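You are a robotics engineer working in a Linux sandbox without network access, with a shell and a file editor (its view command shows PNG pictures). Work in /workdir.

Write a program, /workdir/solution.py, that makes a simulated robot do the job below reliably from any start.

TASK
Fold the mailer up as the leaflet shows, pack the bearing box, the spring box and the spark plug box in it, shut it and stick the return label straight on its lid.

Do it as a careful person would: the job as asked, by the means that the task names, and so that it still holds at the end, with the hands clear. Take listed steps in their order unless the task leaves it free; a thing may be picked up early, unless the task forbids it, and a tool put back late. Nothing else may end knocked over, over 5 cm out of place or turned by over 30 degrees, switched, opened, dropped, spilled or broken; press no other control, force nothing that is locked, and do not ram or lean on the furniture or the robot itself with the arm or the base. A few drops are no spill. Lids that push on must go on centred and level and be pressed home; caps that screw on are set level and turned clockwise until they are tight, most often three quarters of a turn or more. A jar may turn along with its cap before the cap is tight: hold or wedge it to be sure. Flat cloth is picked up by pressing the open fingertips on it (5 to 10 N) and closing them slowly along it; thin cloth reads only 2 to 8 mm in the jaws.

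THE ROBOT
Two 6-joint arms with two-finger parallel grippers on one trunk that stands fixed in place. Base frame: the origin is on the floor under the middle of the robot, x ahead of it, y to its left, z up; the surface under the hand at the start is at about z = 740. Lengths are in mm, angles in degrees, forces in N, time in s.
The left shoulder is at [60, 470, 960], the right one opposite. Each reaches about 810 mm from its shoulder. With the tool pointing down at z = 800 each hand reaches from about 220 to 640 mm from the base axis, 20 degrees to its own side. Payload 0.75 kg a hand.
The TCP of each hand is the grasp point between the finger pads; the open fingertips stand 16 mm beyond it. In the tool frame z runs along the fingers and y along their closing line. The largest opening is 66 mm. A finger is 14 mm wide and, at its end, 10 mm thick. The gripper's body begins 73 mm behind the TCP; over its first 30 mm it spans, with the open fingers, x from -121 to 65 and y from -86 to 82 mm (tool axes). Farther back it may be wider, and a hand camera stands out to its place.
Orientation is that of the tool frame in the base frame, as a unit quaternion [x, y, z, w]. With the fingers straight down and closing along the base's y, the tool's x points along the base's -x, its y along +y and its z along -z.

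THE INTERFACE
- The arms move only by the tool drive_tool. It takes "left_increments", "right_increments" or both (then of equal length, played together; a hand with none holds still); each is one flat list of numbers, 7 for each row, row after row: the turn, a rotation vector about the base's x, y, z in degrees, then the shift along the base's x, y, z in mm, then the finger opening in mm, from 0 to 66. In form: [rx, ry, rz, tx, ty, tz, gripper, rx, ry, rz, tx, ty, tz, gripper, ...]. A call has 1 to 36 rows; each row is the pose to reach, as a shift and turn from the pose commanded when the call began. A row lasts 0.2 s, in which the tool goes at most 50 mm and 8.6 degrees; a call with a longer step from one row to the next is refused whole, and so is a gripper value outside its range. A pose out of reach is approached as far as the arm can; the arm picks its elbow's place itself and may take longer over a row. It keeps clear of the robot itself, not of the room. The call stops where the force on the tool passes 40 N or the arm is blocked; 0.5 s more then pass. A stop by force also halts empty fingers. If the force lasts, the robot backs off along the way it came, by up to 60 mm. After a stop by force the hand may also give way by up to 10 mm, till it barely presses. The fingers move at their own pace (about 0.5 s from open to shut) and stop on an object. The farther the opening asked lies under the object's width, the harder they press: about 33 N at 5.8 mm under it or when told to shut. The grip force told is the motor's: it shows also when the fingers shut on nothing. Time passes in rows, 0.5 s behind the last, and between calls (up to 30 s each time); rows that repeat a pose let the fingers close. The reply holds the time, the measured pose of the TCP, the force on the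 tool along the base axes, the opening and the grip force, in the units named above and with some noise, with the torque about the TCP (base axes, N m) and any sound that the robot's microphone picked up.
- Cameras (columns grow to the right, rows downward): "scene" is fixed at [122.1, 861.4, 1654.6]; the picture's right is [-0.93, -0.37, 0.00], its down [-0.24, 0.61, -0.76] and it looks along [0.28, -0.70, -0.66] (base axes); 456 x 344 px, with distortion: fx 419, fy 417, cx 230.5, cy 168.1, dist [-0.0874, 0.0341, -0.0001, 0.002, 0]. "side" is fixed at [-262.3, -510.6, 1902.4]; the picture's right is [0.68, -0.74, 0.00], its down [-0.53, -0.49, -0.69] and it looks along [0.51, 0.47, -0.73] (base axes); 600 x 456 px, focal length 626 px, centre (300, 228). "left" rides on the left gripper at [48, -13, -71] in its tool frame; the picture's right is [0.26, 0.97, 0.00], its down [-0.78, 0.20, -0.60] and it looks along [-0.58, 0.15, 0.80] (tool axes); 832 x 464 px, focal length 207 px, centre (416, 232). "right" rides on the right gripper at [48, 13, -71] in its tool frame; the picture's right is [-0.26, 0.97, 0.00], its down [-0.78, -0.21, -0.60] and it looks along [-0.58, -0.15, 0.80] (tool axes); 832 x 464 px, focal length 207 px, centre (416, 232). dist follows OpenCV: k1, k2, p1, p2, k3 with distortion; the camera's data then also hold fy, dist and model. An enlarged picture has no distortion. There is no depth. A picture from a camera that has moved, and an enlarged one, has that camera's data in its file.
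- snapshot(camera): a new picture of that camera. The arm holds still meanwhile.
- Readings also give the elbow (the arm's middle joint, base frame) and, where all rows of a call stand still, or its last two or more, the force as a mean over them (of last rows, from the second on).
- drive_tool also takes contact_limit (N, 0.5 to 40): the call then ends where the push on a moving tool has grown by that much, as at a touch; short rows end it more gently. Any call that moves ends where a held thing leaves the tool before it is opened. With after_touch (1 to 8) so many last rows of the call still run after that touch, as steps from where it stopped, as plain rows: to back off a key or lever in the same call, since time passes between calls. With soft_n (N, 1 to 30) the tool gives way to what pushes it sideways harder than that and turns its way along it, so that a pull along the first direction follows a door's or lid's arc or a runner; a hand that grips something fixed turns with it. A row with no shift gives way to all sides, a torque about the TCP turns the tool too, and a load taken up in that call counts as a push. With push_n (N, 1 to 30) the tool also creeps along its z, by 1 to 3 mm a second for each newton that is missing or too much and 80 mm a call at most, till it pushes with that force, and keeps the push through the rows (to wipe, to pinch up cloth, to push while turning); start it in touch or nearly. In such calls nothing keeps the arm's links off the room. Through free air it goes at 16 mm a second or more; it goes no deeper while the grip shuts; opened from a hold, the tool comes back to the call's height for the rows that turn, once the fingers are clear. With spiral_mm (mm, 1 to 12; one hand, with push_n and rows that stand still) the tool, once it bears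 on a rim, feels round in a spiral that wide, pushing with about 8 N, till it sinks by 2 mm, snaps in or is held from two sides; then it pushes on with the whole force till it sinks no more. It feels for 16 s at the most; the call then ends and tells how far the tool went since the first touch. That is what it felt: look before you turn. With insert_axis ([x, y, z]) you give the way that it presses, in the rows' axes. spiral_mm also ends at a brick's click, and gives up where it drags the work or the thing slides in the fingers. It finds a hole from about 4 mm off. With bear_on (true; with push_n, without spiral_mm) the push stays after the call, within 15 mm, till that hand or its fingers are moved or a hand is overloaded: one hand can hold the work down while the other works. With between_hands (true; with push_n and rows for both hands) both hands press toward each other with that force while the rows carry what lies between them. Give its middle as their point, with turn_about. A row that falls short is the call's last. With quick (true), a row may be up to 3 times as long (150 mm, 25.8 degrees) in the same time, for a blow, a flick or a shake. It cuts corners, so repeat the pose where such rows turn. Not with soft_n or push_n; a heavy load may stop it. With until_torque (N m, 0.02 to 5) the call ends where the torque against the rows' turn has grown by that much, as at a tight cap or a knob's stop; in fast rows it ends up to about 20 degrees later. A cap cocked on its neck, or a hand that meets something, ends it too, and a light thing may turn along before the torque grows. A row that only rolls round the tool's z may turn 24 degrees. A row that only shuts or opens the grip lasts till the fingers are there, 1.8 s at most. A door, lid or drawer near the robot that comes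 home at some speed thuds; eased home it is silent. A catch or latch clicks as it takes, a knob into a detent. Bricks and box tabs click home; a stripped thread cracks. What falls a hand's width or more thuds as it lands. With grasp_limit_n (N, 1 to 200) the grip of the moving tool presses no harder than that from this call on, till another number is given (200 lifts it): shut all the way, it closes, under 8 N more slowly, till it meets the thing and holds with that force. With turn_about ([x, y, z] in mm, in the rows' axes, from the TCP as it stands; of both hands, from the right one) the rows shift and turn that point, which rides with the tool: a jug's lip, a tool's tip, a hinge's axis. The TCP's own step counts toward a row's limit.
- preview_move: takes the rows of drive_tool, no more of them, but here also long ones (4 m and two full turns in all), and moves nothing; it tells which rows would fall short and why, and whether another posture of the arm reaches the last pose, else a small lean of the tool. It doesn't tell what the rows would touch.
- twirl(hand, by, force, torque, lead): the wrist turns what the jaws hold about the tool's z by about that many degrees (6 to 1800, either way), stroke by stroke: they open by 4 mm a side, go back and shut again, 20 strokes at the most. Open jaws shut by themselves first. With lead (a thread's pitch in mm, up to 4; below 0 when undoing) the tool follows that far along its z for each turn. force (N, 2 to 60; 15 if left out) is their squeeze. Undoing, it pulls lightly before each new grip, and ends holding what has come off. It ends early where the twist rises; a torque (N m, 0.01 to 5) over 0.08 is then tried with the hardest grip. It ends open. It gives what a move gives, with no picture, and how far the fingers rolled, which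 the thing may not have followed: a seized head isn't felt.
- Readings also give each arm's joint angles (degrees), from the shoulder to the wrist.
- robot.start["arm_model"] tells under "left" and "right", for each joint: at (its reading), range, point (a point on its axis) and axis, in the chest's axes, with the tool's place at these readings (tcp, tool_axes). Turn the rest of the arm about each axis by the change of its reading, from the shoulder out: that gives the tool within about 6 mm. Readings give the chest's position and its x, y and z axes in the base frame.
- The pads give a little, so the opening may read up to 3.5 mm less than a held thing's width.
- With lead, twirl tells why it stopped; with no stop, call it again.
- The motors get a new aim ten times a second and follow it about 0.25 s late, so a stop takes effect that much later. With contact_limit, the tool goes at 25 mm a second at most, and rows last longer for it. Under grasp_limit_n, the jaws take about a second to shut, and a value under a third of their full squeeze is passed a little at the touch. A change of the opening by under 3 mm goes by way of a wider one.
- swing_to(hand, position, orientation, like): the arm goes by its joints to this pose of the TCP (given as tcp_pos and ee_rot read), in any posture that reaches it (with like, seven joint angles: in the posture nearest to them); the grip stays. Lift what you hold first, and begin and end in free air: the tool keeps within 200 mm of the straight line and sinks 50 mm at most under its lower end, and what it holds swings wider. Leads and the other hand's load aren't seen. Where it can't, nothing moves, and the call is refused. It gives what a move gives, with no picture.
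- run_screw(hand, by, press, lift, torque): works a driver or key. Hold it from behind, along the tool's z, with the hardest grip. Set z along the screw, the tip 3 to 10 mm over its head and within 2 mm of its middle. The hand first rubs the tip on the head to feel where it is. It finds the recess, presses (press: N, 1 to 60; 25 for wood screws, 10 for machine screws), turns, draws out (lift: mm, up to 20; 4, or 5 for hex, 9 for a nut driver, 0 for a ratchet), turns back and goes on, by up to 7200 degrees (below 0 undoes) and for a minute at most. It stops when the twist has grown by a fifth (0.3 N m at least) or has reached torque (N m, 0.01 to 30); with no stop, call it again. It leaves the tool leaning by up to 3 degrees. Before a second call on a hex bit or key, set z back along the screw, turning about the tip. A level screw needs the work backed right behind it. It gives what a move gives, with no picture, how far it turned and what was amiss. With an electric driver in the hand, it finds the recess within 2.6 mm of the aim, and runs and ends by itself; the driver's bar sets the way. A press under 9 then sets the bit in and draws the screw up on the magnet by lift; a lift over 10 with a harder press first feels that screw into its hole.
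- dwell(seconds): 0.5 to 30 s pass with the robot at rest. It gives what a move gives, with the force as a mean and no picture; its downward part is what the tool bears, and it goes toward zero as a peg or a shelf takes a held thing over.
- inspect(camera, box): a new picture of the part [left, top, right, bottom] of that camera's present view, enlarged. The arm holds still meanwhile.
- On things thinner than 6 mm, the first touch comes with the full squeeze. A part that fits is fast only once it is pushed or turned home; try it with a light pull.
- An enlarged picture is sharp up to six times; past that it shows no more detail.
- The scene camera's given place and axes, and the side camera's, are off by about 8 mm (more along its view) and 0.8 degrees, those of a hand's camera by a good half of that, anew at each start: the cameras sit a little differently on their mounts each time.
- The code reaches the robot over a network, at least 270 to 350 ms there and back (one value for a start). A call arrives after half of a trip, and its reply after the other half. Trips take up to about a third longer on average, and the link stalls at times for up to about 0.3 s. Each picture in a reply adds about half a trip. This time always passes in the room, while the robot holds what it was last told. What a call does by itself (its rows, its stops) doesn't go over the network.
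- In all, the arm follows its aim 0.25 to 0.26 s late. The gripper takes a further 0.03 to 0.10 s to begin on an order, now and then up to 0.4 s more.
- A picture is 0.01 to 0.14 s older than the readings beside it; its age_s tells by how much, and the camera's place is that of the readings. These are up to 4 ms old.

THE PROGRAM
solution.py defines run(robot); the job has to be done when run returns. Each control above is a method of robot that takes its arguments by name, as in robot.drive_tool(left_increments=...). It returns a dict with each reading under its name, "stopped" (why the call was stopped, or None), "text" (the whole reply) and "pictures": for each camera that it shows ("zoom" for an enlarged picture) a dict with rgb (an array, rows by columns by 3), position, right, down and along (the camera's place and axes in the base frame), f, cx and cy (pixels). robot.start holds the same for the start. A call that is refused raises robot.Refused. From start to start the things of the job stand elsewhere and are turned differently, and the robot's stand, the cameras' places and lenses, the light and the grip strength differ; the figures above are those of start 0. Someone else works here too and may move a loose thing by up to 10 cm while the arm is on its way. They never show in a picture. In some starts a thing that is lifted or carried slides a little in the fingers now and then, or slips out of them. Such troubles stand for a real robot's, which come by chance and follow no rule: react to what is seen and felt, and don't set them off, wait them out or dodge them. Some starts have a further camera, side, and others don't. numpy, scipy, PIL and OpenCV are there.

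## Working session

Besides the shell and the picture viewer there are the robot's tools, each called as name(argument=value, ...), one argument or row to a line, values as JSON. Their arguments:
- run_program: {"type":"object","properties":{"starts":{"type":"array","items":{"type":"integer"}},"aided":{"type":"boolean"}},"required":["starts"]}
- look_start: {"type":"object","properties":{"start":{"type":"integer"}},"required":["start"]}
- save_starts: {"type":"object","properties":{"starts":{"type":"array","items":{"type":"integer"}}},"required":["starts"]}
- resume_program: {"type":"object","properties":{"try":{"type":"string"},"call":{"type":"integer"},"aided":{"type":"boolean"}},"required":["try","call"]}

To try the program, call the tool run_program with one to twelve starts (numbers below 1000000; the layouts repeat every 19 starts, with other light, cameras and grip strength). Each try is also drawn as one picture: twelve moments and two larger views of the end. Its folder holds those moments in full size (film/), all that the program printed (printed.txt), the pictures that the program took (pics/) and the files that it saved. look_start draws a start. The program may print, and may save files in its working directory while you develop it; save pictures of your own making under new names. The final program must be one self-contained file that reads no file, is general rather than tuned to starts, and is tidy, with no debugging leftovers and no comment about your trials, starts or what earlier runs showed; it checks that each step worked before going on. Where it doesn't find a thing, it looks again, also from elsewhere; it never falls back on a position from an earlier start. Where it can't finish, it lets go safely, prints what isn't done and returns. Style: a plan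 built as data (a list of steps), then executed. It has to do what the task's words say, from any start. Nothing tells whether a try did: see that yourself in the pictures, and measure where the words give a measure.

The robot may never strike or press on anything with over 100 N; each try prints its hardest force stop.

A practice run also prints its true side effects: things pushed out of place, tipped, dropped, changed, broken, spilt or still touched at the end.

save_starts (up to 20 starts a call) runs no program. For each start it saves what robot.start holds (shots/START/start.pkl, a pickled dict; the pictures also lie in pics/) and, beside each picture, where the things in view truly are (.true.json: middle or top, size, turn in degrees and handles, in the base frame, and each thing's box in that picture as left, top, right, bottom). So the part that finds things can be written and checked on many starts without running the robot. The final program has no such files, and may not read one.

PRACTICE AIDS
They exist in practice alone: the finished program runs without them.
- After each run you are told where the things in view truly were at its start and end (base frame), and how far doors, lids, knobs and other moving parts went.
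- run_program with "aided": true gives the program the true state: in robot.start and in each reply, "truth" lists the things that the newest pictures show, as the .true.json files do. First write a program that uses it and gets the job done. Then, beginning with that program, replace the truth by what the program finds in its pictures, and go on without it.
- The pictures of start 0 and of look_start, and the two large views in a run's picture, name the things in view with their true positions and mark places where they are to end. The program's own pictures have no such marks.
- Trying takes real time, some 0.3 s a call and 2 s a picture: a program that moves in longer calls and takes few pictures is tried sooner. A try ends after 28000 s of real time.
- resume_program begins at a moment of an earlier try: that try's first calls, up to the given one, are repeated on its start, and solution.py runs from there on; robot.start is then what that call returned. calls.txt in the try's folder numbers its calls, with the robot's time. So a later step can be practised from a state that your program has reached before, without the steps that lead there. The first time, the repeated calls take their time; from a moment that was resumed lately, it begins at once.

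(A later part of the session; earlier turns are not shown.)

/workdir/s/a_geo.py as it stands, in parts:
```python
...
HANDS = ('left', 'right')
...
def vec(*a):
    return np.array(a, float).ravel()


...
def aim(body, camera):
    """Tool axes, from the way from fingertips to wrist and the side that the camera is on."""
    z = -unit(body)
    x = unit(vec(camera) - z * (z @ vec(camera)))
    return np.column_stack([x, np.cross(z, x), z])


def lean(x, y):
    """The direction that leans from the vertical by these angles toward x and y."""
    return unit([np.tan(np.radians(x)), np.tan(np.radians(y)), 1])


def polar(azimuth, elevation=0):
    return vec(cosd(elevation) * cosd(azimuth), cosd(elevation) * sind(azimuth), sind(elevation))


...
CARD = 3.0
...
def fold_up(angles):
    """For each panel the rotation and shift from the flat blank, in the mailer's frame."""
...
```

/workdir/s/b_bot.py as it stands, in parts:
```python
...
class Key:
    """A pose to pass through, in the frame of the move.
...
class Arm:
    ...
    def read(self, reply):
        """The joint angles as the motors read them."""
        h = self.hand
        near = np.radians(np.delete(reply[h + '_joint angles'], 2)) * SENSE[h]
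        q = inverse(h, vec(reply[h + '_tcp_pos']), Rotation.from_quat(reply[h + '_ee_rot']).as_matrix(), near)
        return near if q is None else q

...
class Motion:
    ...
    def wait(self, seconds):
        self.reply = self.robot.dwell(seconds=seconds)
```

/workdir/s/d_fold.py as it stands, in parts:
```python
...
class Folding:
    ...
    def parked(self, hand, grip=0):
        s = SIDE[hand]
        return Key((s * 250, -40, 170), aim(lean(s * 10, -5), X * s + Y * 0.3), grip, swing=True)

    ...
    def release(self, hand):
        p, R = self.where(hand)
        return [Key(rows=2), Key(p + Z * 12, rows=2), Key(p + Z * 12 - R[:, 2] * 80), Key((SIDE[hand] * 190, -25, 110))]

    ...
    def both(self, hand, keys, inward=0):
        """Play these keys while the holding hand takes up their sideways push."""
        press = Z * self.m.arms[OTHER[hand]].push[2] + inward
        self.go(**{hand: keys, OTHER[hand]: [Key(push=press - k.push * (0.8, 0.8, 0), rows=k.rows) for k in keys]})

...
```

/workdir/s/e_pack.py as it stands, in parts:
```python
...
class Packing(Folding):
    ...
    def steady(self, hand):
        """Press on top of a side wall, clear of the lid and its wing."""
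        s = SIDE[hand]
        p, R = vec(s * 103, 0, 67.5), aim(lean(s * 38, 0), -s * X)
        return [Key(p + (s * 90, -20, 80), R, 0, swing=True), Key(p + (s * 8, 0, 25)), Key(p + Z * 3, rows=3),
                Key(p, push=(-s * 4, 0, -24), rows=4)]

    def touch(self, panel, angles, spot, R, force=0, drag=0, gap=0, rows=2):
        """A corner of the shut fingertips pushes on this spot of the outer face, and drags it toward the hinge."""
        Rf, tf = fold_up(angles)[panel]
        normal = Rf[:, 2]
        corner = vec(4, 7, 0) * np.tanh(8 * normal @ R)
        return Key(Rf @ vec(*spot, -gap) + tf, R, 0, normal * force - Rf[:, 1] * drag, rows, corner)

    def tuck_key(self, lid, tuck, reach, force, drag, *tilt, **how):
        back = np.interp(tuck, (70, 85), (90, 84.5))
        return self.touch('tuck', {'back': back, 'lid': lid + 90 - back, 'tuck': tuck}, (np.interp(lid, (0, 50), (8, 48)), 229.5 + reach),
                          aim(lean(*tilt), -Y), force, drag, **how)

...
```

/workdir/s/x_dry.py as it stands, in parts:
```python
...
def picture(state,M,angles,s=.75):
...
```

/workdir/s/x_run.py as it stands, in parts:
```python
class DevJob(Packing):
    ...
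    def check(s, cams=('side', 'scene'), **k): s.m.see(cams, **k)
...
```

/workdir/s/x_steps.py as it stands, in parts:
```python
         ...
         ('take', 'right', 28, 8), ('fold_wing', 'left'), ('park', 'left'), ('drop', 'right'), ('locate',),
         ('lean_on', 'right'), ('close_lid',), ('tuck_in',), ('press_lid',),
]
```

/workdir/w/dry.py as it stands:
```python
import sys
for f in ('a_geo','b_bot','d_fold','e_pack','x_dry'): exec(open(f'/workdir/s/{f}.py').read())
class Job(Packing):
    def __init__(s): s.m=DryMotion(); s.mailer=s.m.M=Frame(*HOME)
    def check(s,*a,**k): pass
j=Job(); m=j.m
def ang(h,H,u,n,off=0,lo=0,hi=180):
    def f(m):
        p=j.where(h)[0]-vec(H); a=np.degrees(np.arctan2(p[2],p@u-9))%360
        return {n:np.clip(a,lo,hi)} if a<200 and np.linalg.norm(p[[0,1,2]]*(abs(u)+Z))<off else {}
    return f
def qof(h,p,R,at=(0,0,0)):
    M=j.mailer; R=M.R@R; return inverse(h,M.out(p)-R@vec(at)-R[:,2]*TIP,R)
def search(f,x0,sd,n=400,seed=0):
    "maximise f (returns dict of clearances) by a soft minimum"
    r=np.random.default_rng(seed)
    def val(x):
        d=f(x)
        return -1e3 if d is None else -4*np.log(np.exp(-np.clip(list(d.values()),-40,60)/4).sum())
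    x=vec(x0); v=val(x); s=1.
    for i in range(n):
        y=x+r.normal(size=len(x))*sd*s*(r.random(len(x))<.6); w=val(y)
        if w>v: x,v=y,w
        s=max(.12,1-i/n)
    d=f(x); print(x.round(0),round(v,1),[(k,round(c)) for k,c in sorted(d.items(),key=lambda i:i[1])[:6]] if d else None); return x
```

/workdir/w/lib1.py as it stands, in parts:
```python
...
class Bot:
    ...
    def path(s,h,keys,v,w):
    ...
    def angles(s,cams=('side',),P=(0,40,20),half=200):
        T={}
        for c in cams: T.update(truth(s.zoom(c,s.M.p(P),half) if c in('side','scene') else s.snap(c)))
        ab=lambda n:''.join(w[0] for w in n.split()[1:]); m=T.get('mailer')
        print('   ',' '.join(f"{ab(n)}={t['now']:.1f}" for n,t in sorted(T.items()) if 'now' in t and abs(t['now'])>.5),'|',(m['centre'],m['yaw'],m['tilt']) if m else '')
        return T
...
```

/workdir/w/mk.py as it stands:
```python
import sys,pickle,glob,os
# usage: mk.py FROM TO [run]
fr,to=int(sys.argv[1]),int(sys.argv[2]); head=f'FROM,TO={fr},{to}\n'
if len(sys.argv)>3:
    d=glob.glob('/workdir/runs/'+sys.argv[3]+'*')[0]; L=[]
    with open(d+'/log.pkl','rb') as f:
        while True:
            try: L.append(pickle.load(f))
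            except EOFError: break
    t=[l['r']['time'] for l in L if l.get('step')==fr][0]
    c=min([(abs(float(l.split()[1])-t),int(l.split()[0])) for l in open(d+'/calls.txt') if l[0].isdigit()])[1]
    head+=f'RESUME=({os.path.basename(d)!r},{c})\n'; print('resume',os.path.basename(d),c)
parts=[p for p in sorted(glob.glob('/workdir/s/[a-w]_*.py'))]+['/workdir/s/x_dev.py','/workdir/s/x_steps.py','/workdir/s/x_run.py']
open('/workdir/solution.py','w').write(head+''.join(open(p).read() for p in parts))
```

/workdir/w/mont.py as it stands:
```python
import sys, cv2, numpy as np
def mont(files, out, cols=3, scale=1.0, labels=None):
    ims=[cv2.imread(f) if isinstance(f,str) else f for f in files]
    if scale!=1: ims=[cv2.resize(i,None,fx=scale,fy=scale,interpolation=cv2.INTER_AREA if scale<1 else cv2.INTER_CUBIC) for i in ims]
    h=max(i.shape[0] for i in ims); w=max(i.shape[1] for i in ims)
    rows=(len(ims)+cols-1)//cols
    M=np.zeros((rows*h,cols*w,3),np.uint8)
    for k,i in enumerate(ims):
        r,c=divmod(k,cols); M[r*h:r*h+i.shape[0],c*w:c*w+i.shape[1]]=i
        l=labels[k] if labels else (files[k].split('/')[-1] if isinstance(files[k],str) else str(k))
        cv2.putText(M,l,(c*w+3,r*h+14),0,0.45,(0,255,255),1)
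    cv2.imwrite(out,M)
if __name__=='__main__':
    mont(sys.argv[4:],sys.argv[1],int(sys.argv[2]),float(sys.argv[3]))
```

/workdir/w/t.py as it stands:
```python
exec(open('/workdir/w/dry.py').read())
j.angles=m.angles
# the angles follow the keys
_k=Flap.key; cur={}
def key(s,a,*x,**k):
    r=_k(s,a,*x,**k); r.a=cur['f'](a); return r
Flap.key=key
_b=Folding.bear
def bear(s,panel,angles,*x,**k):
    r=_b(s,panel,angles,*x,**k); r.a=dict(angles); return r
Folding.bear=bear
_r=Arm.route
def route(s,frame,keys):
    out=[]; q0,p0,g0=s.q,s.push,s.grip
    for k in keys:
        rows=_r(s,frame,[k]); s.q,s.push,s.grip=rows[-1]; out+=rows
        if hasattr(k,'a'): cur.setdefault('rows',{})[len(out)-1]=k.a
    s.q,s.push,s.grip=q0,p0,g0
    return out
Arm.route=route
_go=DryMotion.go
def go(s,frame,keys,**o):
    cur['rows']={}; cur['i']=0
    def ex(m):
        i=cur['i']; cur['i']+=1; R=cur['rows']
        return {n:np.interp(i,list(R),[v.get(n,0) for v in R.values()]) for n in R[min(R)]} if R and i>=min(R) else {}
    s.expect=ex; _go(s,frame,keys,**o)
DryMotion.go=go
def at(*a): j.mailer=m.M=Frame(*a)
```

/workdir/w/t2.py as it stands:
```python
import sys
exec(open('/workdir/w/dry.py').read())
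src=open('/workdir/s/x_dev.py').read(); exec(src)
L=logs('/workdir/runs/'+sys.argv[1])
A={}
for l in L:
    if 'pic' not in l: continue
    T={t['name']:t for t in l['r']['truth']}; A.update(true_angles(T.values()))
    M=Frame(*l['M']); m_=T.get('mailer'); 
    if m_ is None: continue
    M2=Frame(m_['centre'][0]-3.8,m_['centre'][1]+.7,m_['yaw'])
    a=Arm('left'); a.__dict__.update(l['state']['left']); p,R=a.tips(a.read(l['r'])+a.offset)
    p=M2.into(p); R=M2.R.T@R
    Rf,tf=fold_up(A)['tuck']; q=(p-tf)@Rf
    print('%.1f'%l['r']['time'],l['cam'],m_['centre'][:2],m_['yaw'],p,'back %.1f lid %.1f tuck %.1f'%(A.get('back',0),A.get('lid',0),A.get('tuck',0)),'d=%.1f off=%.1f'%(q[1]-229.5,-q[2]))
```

```bash
cd /workdir; python3 w/t2.py 057_start0; python3 - <<'EOF'
import glob,cv2,sys
sys.path.insert(0,'w')
from mont import mont
F=sorted(glob.glob('runs/057_start0/pics/*right.png'))
print(F)
mont([cv2.imread(f)[:300,200:832] for f in F[-7:-1]],'w/a.png',3,1)
EOF
```

```text
783.2 side [383.0, 22.0] -87.0 [-248.   -41.3  175.2] back 0.0 lid -1.2 tuck -0.4 d=-275.6 off=-169.9
783.2 scene [383.0, 22.0] -87.0 [-248.   -41.3  175.2] back 0.0 lid -1.2 tuck -0.4 d=-275.6 off=-169.9
815.1 right [383.0, 22.0] -87.0 [ 53.6 -76.7  44.5] back 91.2 lid 85.2 tuck 62.9 d=34.4 off=3.8
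815.1 scene [383.0, 22.0] -87.0 [ 53.6 -76.7  44.5] back 91.2 lid 85.2 tuck 63.2 d=34.4 off=4.0
819.5 right [384.0, 22.0] -87.0 [ 53.  -63.7  70.3] back 84.5 lid 78.0 tuck 80.2 d=33.7 off=5.0
819.5 scene [384.0, 22.0] -87.0 [ 53.  -63.7  70.3] back 84.5 lid 77.7 tuck 80.9 d=34.2 off=5.2
824.0 right [384.0, 22.0] -87.0 [ 53.2 -50.3  94.8] back 84.4 lid 63.4 tuck 97.5 d=33.7 off=4.9
824.0 scene [384.0, 22.0] -87.0 [ 53.2 -50.3  94.8] back 84.4 lid 63.2 tuck 97.9 d=34.1 off=5.0
828.4 right [385.0, 22.0] -87.0 [ 52.5 -43.1  89.6] back 84.4 lid 55.2 tuck 114.0 d=50.2 off=6.6
828.4 scene [385.0, 22.0] -87.0 [ 52.5 -43.1  89.6] back 84.4 lid 55.1 tuck 114.1 d=50.4 off=6.7
832.4 right [385.0, 22.0] -87.0 [ 48.9 -44.7  75. ] back 84.4 lid 47.7 tuck 99.5 d=76.3 off=-19.2
832.4 scene [385.0, 22.0] -87.0 [ 48.9 -44.7  75. ] back 84.4 lid 47.8 tuck 99.5 d=76.2 off=-19.1
836.4 right [385.0, 22.0] -87.0 [ 48.3 -47.3  64.1] back 84.5 lid 53.0 tuck 101.4 d=78.6 off=-15.4
836.4 scene [385.0, 22.0] -87.0 [ 48.3 -47.3  64.1] back 84.5 lid 53.1 tuck 101.4 d=78.4 off=-15.3
840.9 right [385.0, 23.0] -87.0 [ 51.7 -69.1 141.8] back 84.5 lid 43.7 tuck 62.3 d=64.2 off=1.3
840.9 scene [385.0, 23.0] -87.0 [ 51.7 -69.1 141.8] back 84.5 lid 43.7 tuck 62.3 d=64.2 off=1.3
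846.5 side [423.0, 39.0] -85.0 [ 39.  -84.3  48.6] back 84.5 lid 70.3 tuck 77.1 d=78.3 off=-2.8
846.5 scene [423.0, 39.0] -85.0 [ 39.  -84.3  48.6] back 84.5 lid 70.3 tuck 77.1 d=78.3 off=-2.8
870.0 side [424.0, 39.0] -85.0 [-237.5  -72.6  170.5] back 84.5 lid 51.6 tuck 65.5 d=40.9 off=46.9
870.0 scene [424.0, 39.0] -85.0 [-237.5  -72.6  170.5] back 84.5 lid 51.6 tuck 65.5 d=40.9 off=46.9
['runs/057_start0/pics/291_right.png', 'runs/057_start0/pics/296_right.png', 'runs/057_start0/pics/300_right.png', 'runs/057_start0/pics/304_right.png', 'runs/057_start0/pics/308_right.png', 'runs/057_start0/pics/312_right.png', 'runs/057_start0/pics/316_right.png']
```

View /workdir/w/a.png

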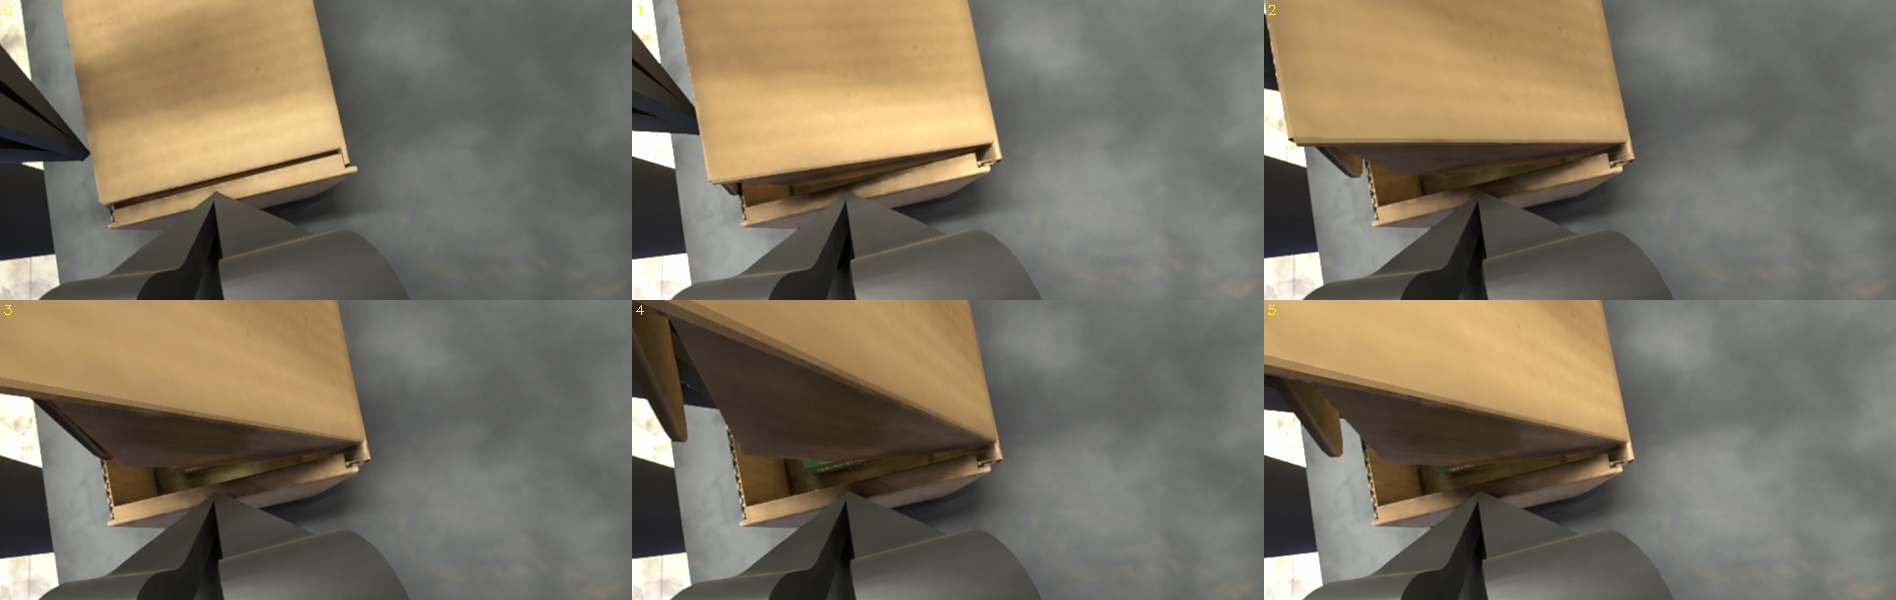

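```bash
cd /workdir; python3 - <<'EOF'
s=open('s/e_pack.py').read()
a=s.index("    def touch(")
s=s[:a]+'''    def tuck_key(self, lid, tuck, reach, force, tilt, grip, side=0, gap=0, rows=2):
        """The front fingertip bears on the tuck, `reach` from its hinge; the other one stands over the lid."""
        back = np.interp(tuck, (65, 80), (90, 84.5))
        Rf, tf = fold_up({'back': back, 'lid': lid + 90 - back, 'tuck': tuck})['tuck']
        R, normal = aim(lean(side, tilt), X), Rf[:, 2]
        front = -np.sign(R[1, 1])
        edge = vec(5 * np.tanh(8 * normal @ R[:, 0]), front * (grip / 2 + 7 * np.clip(front * 8 * normal @ R[:, 1], 0, 1)), 0)
        return Key(Rf @ vec(np.interp(lid, (0, 50), (8, 42)), 229.5 + reach, -gap) + tf, R, grip, normal * force, rows, edge)

    def shut_with(self, table):
        self.both('left', [self.tuck_key(*row) for (a, _), (b, n) in zip(table, table[1:]) for row in np.linspace(a, b, n + 1)[1:]], -4 * X)

    def look(self):
        self.m.wait(0.5)
        self.check(('right', 'scene'))

    def close_lid(self):
        start = self.tuck_key(-4, 0, 42, 0, 42, 0, -55, gap=12)
        self.go(left=[Key(start.p + (-170, 20, 30), start.R, 0, swing=True), Key(start.p + (0, 5, 30)), start])
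        self.shut_with([((-4, 0, 42, 0, 42, 0, -55), 0), ((13, 3, 42, 2, 32, 0, -50), 3), ((40, 3, 42, 2, 12, 0, -35), 5),
                        ((88, 3, 40, 2, -25, 66, -8), 9), ((88, 16, 39, 5.5, -30, 66, -6), 3), ((87, 35, 37, 6.5, -32, 66, -6), 3),
                        ((85, 56, 35, 8, -34, 66, -6), 3), ((83, 68, 34, 10, -34, 66, -6), 3)])
        self.look()

    def tuck_in(self):
        path = [((83, 68, 34, 10, -34, 66, -6), 0), ((72, 81, 32, 7.5, -33, 66, -6), 3), ((57, 94, 32, 7, -32, 52, -6), 3),
                ((56, 108, 33, 6.5, -32, 39, -6), 3), ((70, 106, 33, 5, -32, 39, -6), 3)]
        for i in range(4):
            self.shut_with(path[i:i + 2])
            self.look()

    def lid_key(self, lid, tilt, grip, force=1, drag=0, gap=0, rows=2):
        """The rear fingertip bears on the lid."""
        Rf, tf = fold_up({'back': 86, 'lid': lid + 4})['lid']
        R = aim(lean(-6, tilt), X)
        return Key(Rf @ vec(42, 204, -gap) + tf, R, grip, Rf[:, 2] * force + Rf[:, 1] * drag, rows, (0, np.sign(R[1, 1]) * grip / 2, 0))

    def press_lid(self):
        self.both('left', [self.lid_key(71, -12, 44, rows=3), self.lid_key(74, -5, 66, rows=3)], -4 * X)
        self.look()
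        self.both('left', [self.lid_key(a, -5, 66, 3) for a in (79, 84, 89)] + [self.lid_key(91, -5, 66, 12, 5, rows=4)], -4 * X)
        self.look()
        self.m.wait(15)
        self.both('left', [self.lid_key(90, -5, 66, 0), self.lid_key(90, -5, 66, 0, gap=10), self.lid_key(90, -5, 66, 0, gap=60)], -4 * X)
        self.go(left=[self.parked('left')], right=self.release('right')[:3] + [self.parked('right')])
        self.check()
'''
open('s/e_pack.py','w').write(s)
EOF
cat > w/t3.py <<'EOF'
exec(open('/workdir/w/t.py').read())
_t=Packing.tuck_key
def tk(s,lid,tuck,*x,**k):
    r=_t(s,lid,tuck,*x,**k); b=np.interp(tuck, (65, 80), (90, 84.5)); r.a=dict(back=b,lid=lid+90-b,tuck=tuck); return r
Packing.tuck_key=tk
_l=Packing.lid_key
def lk(s,lid,*x,**k):
    r=_l(s,lid,*x,**k); r.a=dict(back=86,lid=lid+4,tuck=np.interp(lid,(70,90),(97,86))); return r
Packing.lid_key=lk
at(377,23,-87)
TRAY={'front':90,'back':88,'lid':1,**{f'{h} {p}':90 for h in HANDS for p in ('outer','top','inner','front ear','back ear','wing')}}
m.angles.update(TRAY); m.wait=lambda t:None
m.limit=-99; j.go(left=[j.parked('left')],right=[j.parked('right')]); j.go(right=j.steady('right')); m.limit=14
_c=clear
clear=lambda *a:{k:v for k,v in _c(*a).items() if k[:2]!=('right','fing')}
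j.close_lid(); j.tuck_in(); j.press_lid()
ims=[picture(*m.shots[i],s=1.3)[-430:,200:560] for i in range(3,10)]
cv2.imwrite('/workdir/w/a.png',np.vstack([np.hstack(ims[:4]),np.hstack(ims[3:])]))
EOF
python3 w/t3.py
```

```text
#2 n43 l.fing/tuck=8@42 r.cube/rwing=14@0Traceback (most recent call last):
  File "/workdir/w/t3.py", line 16, in <module>
    j.close_lid(); j.tuck_in(); j.press_lid()
    ~~~~~~~~~~~^^
  File "<string>", line 77, in close_lid
  File "<string>", line 68, in shut_with
  File "<string>", line 81, in both
  File "<string>", line 44, in go
  File "<string>", line 27, in go
  File "<string>", line 66, in go
  File "<string>", line 16, in route
  File "<string>", line 58, in route
Failed: the left hand cannot go straight to [322. -26. 826.]
```

View /workdir/w/a.png

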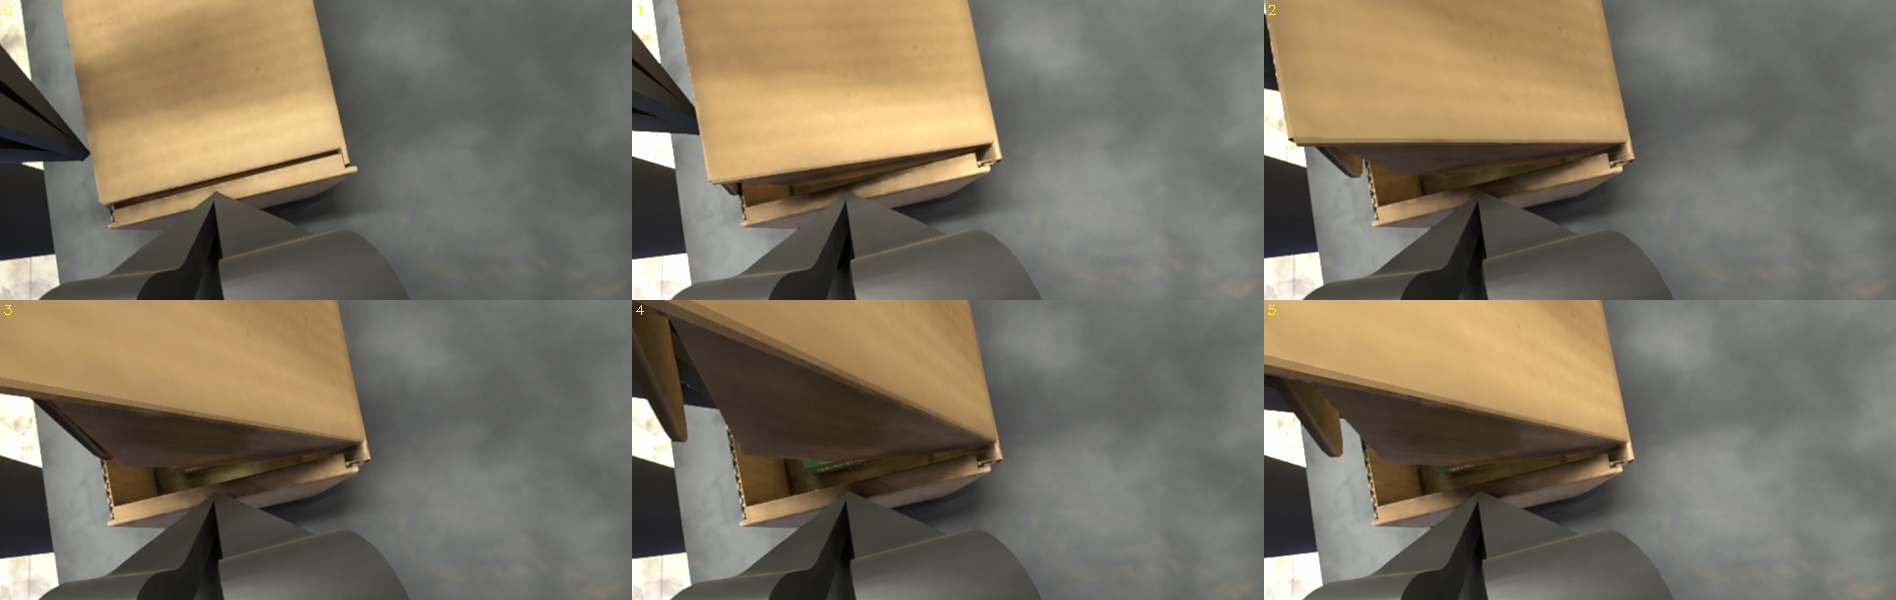

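```bash
cd /workdir; cat > w/t4.py <<'EOF'
exec(open('/workdir/w/t.py').read())
at(377,23,-87)
for cam in (X,-X):
  for p,sd,t in (((8,70,215),-55,42),((20,0,190),-35,12),((42,-60,85),-8,-25),((42,-60,85),-20,-25),((42,-40,62),-6,-34),((42,-40,62),-20,-34),((42,-30,100),-6,-32),((42,-60,66),-6,-5)):
    q=qof('left',vec(p),aim(lean(sd,t),cam)); print(cam[0],p,sd,t,np.degrees(q) if q is not None else None)
EOF
python3 w/t4.py
```

```text
1.0 (8, 70, 215) -55 42 [ -31.2   48.1   51.7  -60.    83.4 -133.6]
1.0 (20, 0, 190) -35 12 [ -44.6   30.    76.6  -36.5   58.7 -125.9]
1.0 (42, -60, 85) -8 -25 [ -70.4   38.4   79.3 -151.9  -50.9    2.5]
1.0 (42, -60, 85) -20 -25 [ -68.5   33.    91.2 -149.3  -33.4    0.1]
1.0 (42, -40, 62) -6 -34 [ -71.7   43.2   78.5 -138.5  -50.9   -8. ]
1.0 (42, -40, 62) -20 -34 [-69.7  37.5  91.3  51.   33.2 163.1]
1.0 (42, -30, 100) -6 -32 [ -69.9   39.8   75.9 -143.9  -54.4   -0.4]
1.0 (42, -60, 66) -6 -5 [ -63.    43.9   68.6    2.4   60.  -156.9]
-1.0 (8, 70, 215) -55 42 [-31.2  48.1  51.7 -60.   83.4  46.4]
-1.0 (20, 0, 190) -35 12 [-44.6  30.   76.6 -36.5  58.7  54.1]
-1.0 (42, -60, 85) -8 -25 [-70.4  38.4  79.3  28.1  50.9   2.5]
-1.0 (42, -60, 85) -20 -25 [-68.5  33.   91.2  30.7  33.4   0.1]
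-1.0 (42, -40, 62) -6 -34 [-71.7  43.2  78.5  41.5  50.9  -8. ]
-1.0 (42, -40, 62) -20 -34 [-69.7  37.5  91.3  51.   33.2 -16.9]
-1.0 (42, -30, 100) -6 -32 [-69.9  39.8  75.9  36.1  54.4  -0.4]
-1.0 (42, -60, 66) -6 -5 [-63.   43.9  68.6   2.4  60.   23.1]
```

```bash
cd /workdir; sed -i 's/R, normal = aim(lean(side, tilt), X)/R, normal = aim(lean(side, tilt), -X)/; s/R = aim(lean(-6, tilt), X)/R = aim(lean(-22, tilt), -X)/; s/, 66, -6)/, 66, -22)/g; s/, 66, -8)/, 66, -22)/g; s/, 52, -6)/, 52, -22)/; s/, 39, -6)/, 39, -22)/g' s/e_pack.py; python3 w/t3.py
```

```text
#2 n25 l.fing/tuck=8@24 r.cube/rwing=14@0
#3 n58 l.fing/tuck=-3@0 r.cube/lid=5@5 l.fing/lid=7@55 r.cube/tuck=8@7 l.cube/tuck=8@5 l.fing/front=9@57 r.cube/rwing=10@4
#4 n6 l.fing/tuck=1@1 l.fing/front=2@4 l.fing/lid=11@1
#5 n6 l.fing/tuck=1@0 l.fing/front=6@0 l.fing/lid=11@5
#6 n6 l.fing/tuck=0@0 l.fing/lid=2@5
#7 n6 l.fing/lid=-2@5 l.fing/front=0@5 l.fing/tuck=1@4
#8 n6 l.fing/lid=-2@1 l.fing/front=2@0 l.fing/tuck=5@0
#9 n10 l.fing/lid=-3@0
#10 n6 l.fing/lid=-1@1
#11 n37 
```

View /workdir/w/a.png

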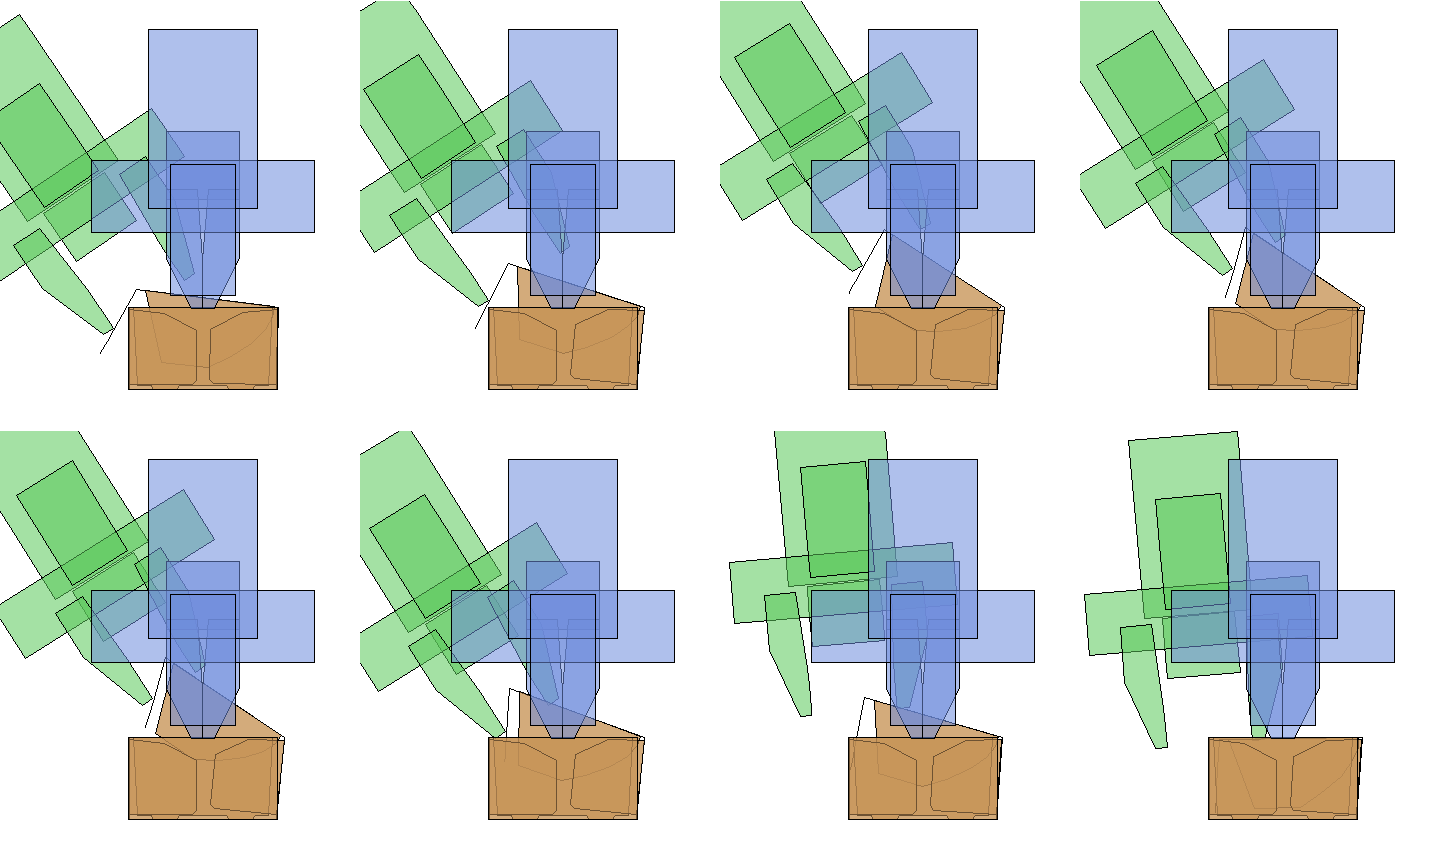

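```bash
cd /workdir; sed -i 's/((56, 108, 33, 6.5, -32, 39, -22), 3), ((70, 106, 33, 5, -32, 39, -22), 3)/((56, 107, 33, 6, -30, 37, -22), 3), ((69, 103, 32, 4.5, -28, 37, -22), 3)/; s/-34, 66, -22/-32, 66, -22/g; s/-33, 66, -22/-31, 66, -22/; s/-32, 52, -22/-30, 52, -22/' s/e_pack.py; python3 w/t3.py; python3 w/mk.py 52 99 054
```

```text
#2 n25 l.fing/tuck=8@24 r.cube/rwing=14@0
#3 n58 l.fing/tuck=-3@0 r.cube/lid=5@5 l.fing/lid=6@53 r.cube/tuck=8@7 l.cube/tuck=8@5 l.fing/front=9@57 r.cube/rwing=10@4
#4 n6 l.fing/tuck=1@1 l.fing/front=2@4 l.fing/lid=9@1
#5 n6 l.fing/tuck=1@0 l.fing/front=6@0 l.fing/lid=10@3
#6 n6 l.fing/lid=0@5 l.fing/tuck=1@0
#7 n6 l.fing/lid=-3@0 l.fing/tuck=1@0 l.fing/front=3@5
#8 n6 l.fing/lid=-3@1 l.fing/front=5@0 l.fing/tuck=6@0
#9 n10 l.fing/lid=-3@0
#10 n6 l.fing/lid=-1@1
#11 n37 
resume 054_start0 229
```

resume_program(
  try="054_start0",
  call=229,
  aided=true,
)

```text
start 0: the program ran to its end; ended at 872 s after 40 calls; force stops 0; side effects: none; picture: runs/058_start0/film.png
truly, at the start (base frame, mm): mailer middle [374.0, -22.0, 741.0], turned -84.0 degrees; bearing box middle [595.0, 392.0, 749.0], turned -48.0 degrees; mailer inside top [378.0, -21.0, 743.0], turned -84.0 degrees; spring box middle [424.0, 280.0, 749.0], turned 48.0 degrees; spark plug box middle [605.0, 232.0, 751.0], turned 101.0 degrees; return label middle [554.0, -312.0, 815.0], turned -120.0 degrees; mailer front wall middle [287.0, -30.0, 741.0], turned to 0.0 degrees (shut 90.0, open 0.0); mailer right outer wall middle [388.0, -156.0, 741.0], turned to -0.0 degrees (shut 90.0, open 0.0); mailer right front ear middle [300.0, -155.0, 741.0], turned to -0.0 degrees (shut 90.0, open 0.0); mailer right wall top middle [391.0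, -191.0, 741.0], turned to 0.0 degrees (shut 90.0, open 0.0); mailer back wall middle [462.0, -13.0, 741.0], turned to -0.0 degrees (shut 90.0, open 0.0); mailer right back ear middle [473.0, -138.0, 741.0], turned to 0.0 degrees (shut 90.0, open 0.0); mailer right inner wall middle [394.0, -225.0, 741.0], turned to 0.0 degrees (shut 90.0, open 0.0); mailer left front ear middle [276.0, 94.0, 741.0], turned to -0.0 degrees (shut 90.0, open 0.0); mailer left outer wall middle [361.0, 113.0, 741.0], turned to -0.0 degrees (shut 90.0, open 0.0); mailer left back ear middle [448.0, 111.0, 741.0], turned to 0.0 degrees (shut 90.0, open 0.0)
truly, at the end (base frame, mm): mailer middle [392.0, 23.0, 741.0], turned -91.0 degrees; bearing box middle [398.0, 70.0, 752.0], turned -2.0 degrees; mailer inside top [396.0, 23.0, 743.0], turned -91.0 degrees; spring box middle [395.0, -22.0, 752.0], turned -2.0 degrees; spark plug box middle [395.0, 19.0, 754.0], turned 179.0 degrees; return label middle [554.0, -312.0, 815.0], turned -120.0 degrees; mailer right wall top middle [391.0, -77.0, 804.0], turned to 90.9 degrees (shut 90.0, open 0.0); mailer left wall top middle [394.0, 123.0, 804.0], turned to 91.6 degrees (shut 90.0, open 0.0); mailer right lid wing middle [391.0, -64.0, 818.0], turned to 101.3 degrees (shut 90.0, open 0.0); mailer left lid wing middle [394.0, 110.0, 818.0], turned to 102.9 degrees (shut 90.0, open 0.0); mailer right outer wall middle [390.0, -80.0, 773.0], turned to 89.6 degrees (shut 90.0, open 0.0); mailer left outer wall middle [394.0, 127.0, 773.0], turned to 89.6 degrees (shut 90.0, open 0.0); mailer left inner wall middle [394.0, 120.0, 773.0], turned to 87.7 degrees (shut 90.0, open 0.0); mailer tuck flap middle [334.0, 24.0, 873.0], turned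 to 25.4 degrees (shut 90.0, open 0.0); mailer lid middle [406.0, 23.0, 836.0], turned to 56.8 degrees (shut 90.0, open 0.0); mailer front wall middle [336.0, 24.0, 773.0], turned to 91.2 degrees (shut 90.0, open 0.0)
truly, parts that move: mailer front wall turns from 90 (shut) to 0 (open) degrees: 0 at the start, 0 to 91.3 on the way, 91.2 at the end; mailer right outer wall turns from 90 (shut) to 0 (open) degrees: -0 at the start, -0 to 90.4 on the way, 89.6 at the end; mailer right front ear turns from 90 (shut) to 0 (open) degrees: -0 at the start, -0 to -0 on the way, -0 at the end; mailer right wall top turns from 90 (shut) to 0 (open) degrees: 0 at the start, 0 to 91.1 on the way, 90.9 at the end; mailer back wall turns from 90 (shut) to 0 (open) degrees: -0 at the start, -0 to 91.3 on the way, 87.7 at the end; mailer right back ear turns from 90 (shut) to 0 (open) degrees: 0 at the start, 0 to 90.4 on the way, 89.6 at the end; mailer right inner wall turns from 90 (shut) to 0 (open) degrees: 0 at the start, 0 to 88.4 on the way, 88.4 at the end; mailer left front ear turns from 90 (shut) to 0 (open) degrees: -0 at the start, -0 to -0 on the way, -0 at the end
    rw=101 lw=103 rt=91 lt=92 ro=90 lo=90 ri=88 li=88 | ([383.0, 22.0, 741.0], -87.0, 0) [379.6  22.3 -86.8]
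== 52 lean_on right
t794 r[104,-1,63] e[1,-1,-5]
== 53 close_lid
t800 l[13,89,214] e[2,0,1]
t814 l[47,-49,63] e[1,-7,-4] g66 r[105,-2,62] e[2,-2,-6]
    rt=91 rw=101 ro=90 ri=88 tuck=57 front=91 lid=86 back=91 lw=103 lt=92 | ([383.0, 22.0, 741.0], -87.0, 0) 
== 54 tuck_in
t818 l[45,-32,84] e[-2,-2,-5] g66 r[104,-2,61] e[1,-2,-6]
    rt=91 rw=101 ro=90 ri=88 rbe=90 tuck=58 lid=85 front=91 back=84 lw=103 | ([391.0, 23.0, 741.0], -91.0, 0) 
t823 l[45,-22,110] e[-1,3,-1] g52 r[104,-2,61] e[1,-2,-6]
    rt=91 rw=101 ro=90 ri=88 rbe=90 tuck=38 lid=79 front=91 back=84 lw=103 | ([392.0, 23.0, 741.0], -91.0, 0) 
t828 l[46,-19,104] e[-1,5,-1] g37 r[104,-2,61] e[1,-2,-6]
    rt=91 rw=101 ro=90 ri=88 rbe=90 tuck=32 lid=83 front=91 back=84 lw=103 | ([392.0, 23.0, 741.0], -91.0, 0) 
t832 l[44,-24,84] e[-2,6,2] g37 r[104,-2,61] e[1,-2,-6]
    rt=91 rw=101 ro=90 ri=88 rbe=90 lid=92 tuck=28 front=91 back=85 lw=103 | ([392.0, 24.0, 741.0], -91.0, 0) 
== 55 press_lid
t836 l[42,-53,87] e[0,0,1] g66 r[104,-1,62] e[1,-1,-6]
    rt=91 rw=101 ro=90 ri=88 tuck=29 rbe=90 front=91 lid=79 back=87 lw=103 | ([392.0, 24.0, 741.0], -91.0, 0) 
t842 l[43,-56,67] e[1,0,5] g66 r[104,-1,62] e[1,-1,-6]
    rt=91 rw=101 ro=90 ri=88 tuck=13 rbe=90 front=91 lid=91 back=87 lw=103 | ([392.0, 24.0, 741.0], -91.0, 0) 
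t862 l[41,-54,125] e[-1,2,2] g66 r[104,-1,61] e[1,-1,-6]
t871 l[-252,-40,169] e[-2,0,-1] r[250,-40,169] e[0,0,-1]
    rt=91 lt=92 rw=101 lw=103 ro=90 lo=90 ri=88 li=88 rbe=90 tuck=25 | ([392.0, 23.0, 741.0], -91.0, 0)
```

View /workdir/runs/058_start0/film.png

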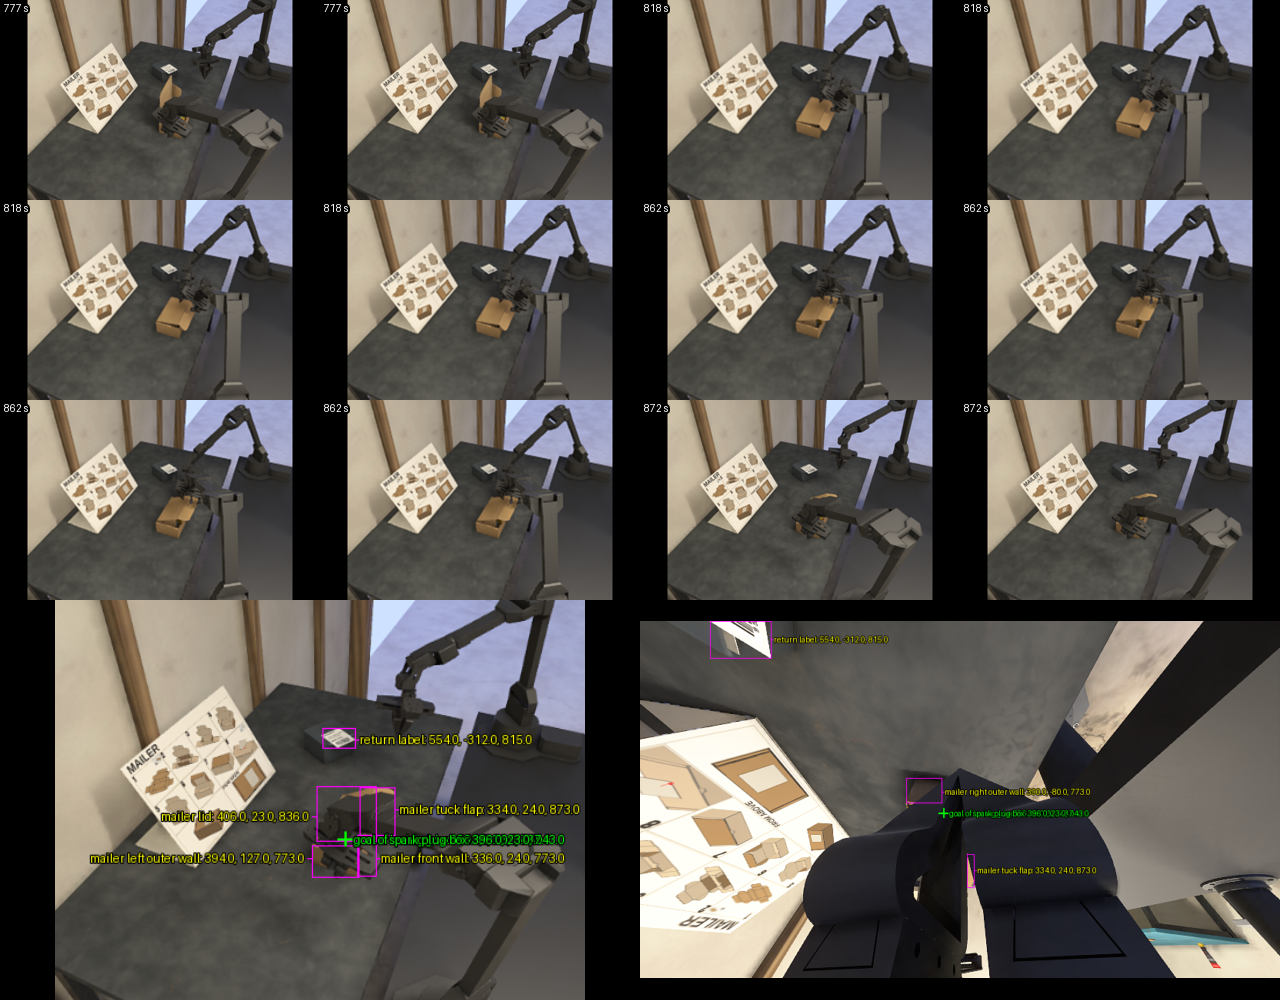

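```bash
cd /workdir; python3 - <<'EOF'
s=open('s/e_pack.py').read()
s=s.replace("back = np.interp(tuck, (65, 80), (90, 84.5))","back = np.interp(tuck, (75, 95), (91, 84.5))").replace("np.interp(lid, (0, 50), (8, 42))","np.interp(lid, (0, 50), (20, 42))")
a=s.index("    def close_lid(self):"); b=s.index("    def lid_key")
s=s[:a]+'''    def crease_tuck(self):
        """Slip the jaws over the tuck and turn them about its hinge."""
        def key(a, grip, back=0, rows=2, swing=False):
            Rf, tf = fold_up({'back': 90, 'lid': self.angles['lid'], 'tuck': a})['tuck']
            body = Rf @ polar(122)
            return Key(Rf @ vec(10, 240, CARD / 2) + tf + body * back, aim(body, -X), grip, rows=rows, swing=swing)
        self.go(left=[key(0, 44, 75, None, True), key(0, 44, rows=5), key(0, 7, rows=3)] + [key(a, 7) for a in np.linspace(0, 100, 11)])
        self.look()
        self.m.wait(4)
        self.go(left=[key(a, 7, rows=1) for a in np.linspace(94, 52, 8)] + [key(52, 30, rows=3), key(52, 30, 75, 4)])
        self.look()

    def close_lid(self):
        rest = self.angles['tuck']
        start = self.tuck_key(0, rest, 35, 0, 5, 66, -28, gap=15, rows=None)
        self.go(left=[Key(start.p + (0, -25, 45), start.R, 66, at=start.at), start])
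        self.shut_with([((0, rest, 35, 0, 5, 66, -28), 0), ((13, 64, 35, 2.5, 0, 66, -26), 3), ((30, 74, 34, 3.5, -12, 66, -24), 3)])
        self.look()

    def tuck_in(self):
        path = [((30, 74, 34, 3.5, -12, 66, -24), 0), ((45, 90, 33, 5, -24, 48, -22), 3),
                ((55, 107, 33, 6, -30, 37, -22), 3), ((69, 103, 32, 4.5, -28, 37, -22), 3)]
        for i in range(3):
            self.shut_with(path[i:i + 2])
            self.look()

'''+s[b:]
open('s/e_pack.py','w').write(s)
s=open('s/x_steps.py').read()
s=s.replace("('close_lid',)","('crease_tuck',), ('close_lid',)")
open('s/x_steps.py','w').write(s)
s=open('w/t3.py').read()
s=s.replace("np.interp(tuck, (65, 80), (90, 84.5))","np.interp(tuck, (75, 95), (91, 84.5))").replace("j.close_lid();","m.angles['tuck']=50; j.crease_tuck(); j.close_lid();")
s=s.replace("range(3,10)","(3,4,6,7,8,9,10)")
open('w/t3.py','w').write(s)
EOF
python3 w/t3.py
```

```text
#2 n44 l.fing/tuck=-12@28 l.cube/lwing=-6@43 l.cube/tuck=2@32 l.rail/front=3@43 l.fing/lid=5@22 r.cube/rwing=14@0
#3 n15 l.fing/tuck=-11@5 l.cube/lwing=-4@0 l.cube/tuck=3@10 l.fing/lid=9@0 l.rail/front=12@0 r.cube/rwing=14@0
#4 n15 l.fing/tuck=10@14 r.cube/rwing=13@14
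#5 n12 l.fing/tuck=-1@6 r.cube/lid=5@5 r.cube/tuck=8@4 r.cube/rwing=10@4
#6 n6 l.fing/tuck=-3@0 l.fing/lid=8@5
#7 n6 l.fing/tuck=-2@0 l.fing/lid=1@5
#8 n6 l.fing/lid=-2@0 l.fing/tuck=1@0 l.fing/front=3@5
#9 n6 l.fing/lid=-3@1 l.fing/front=5@0 l.fing/tuck=6@0
#10 n10 l.fing/lid=-3@0
#11 n6 l.fing/lid=-1@1
#12 n37 
```

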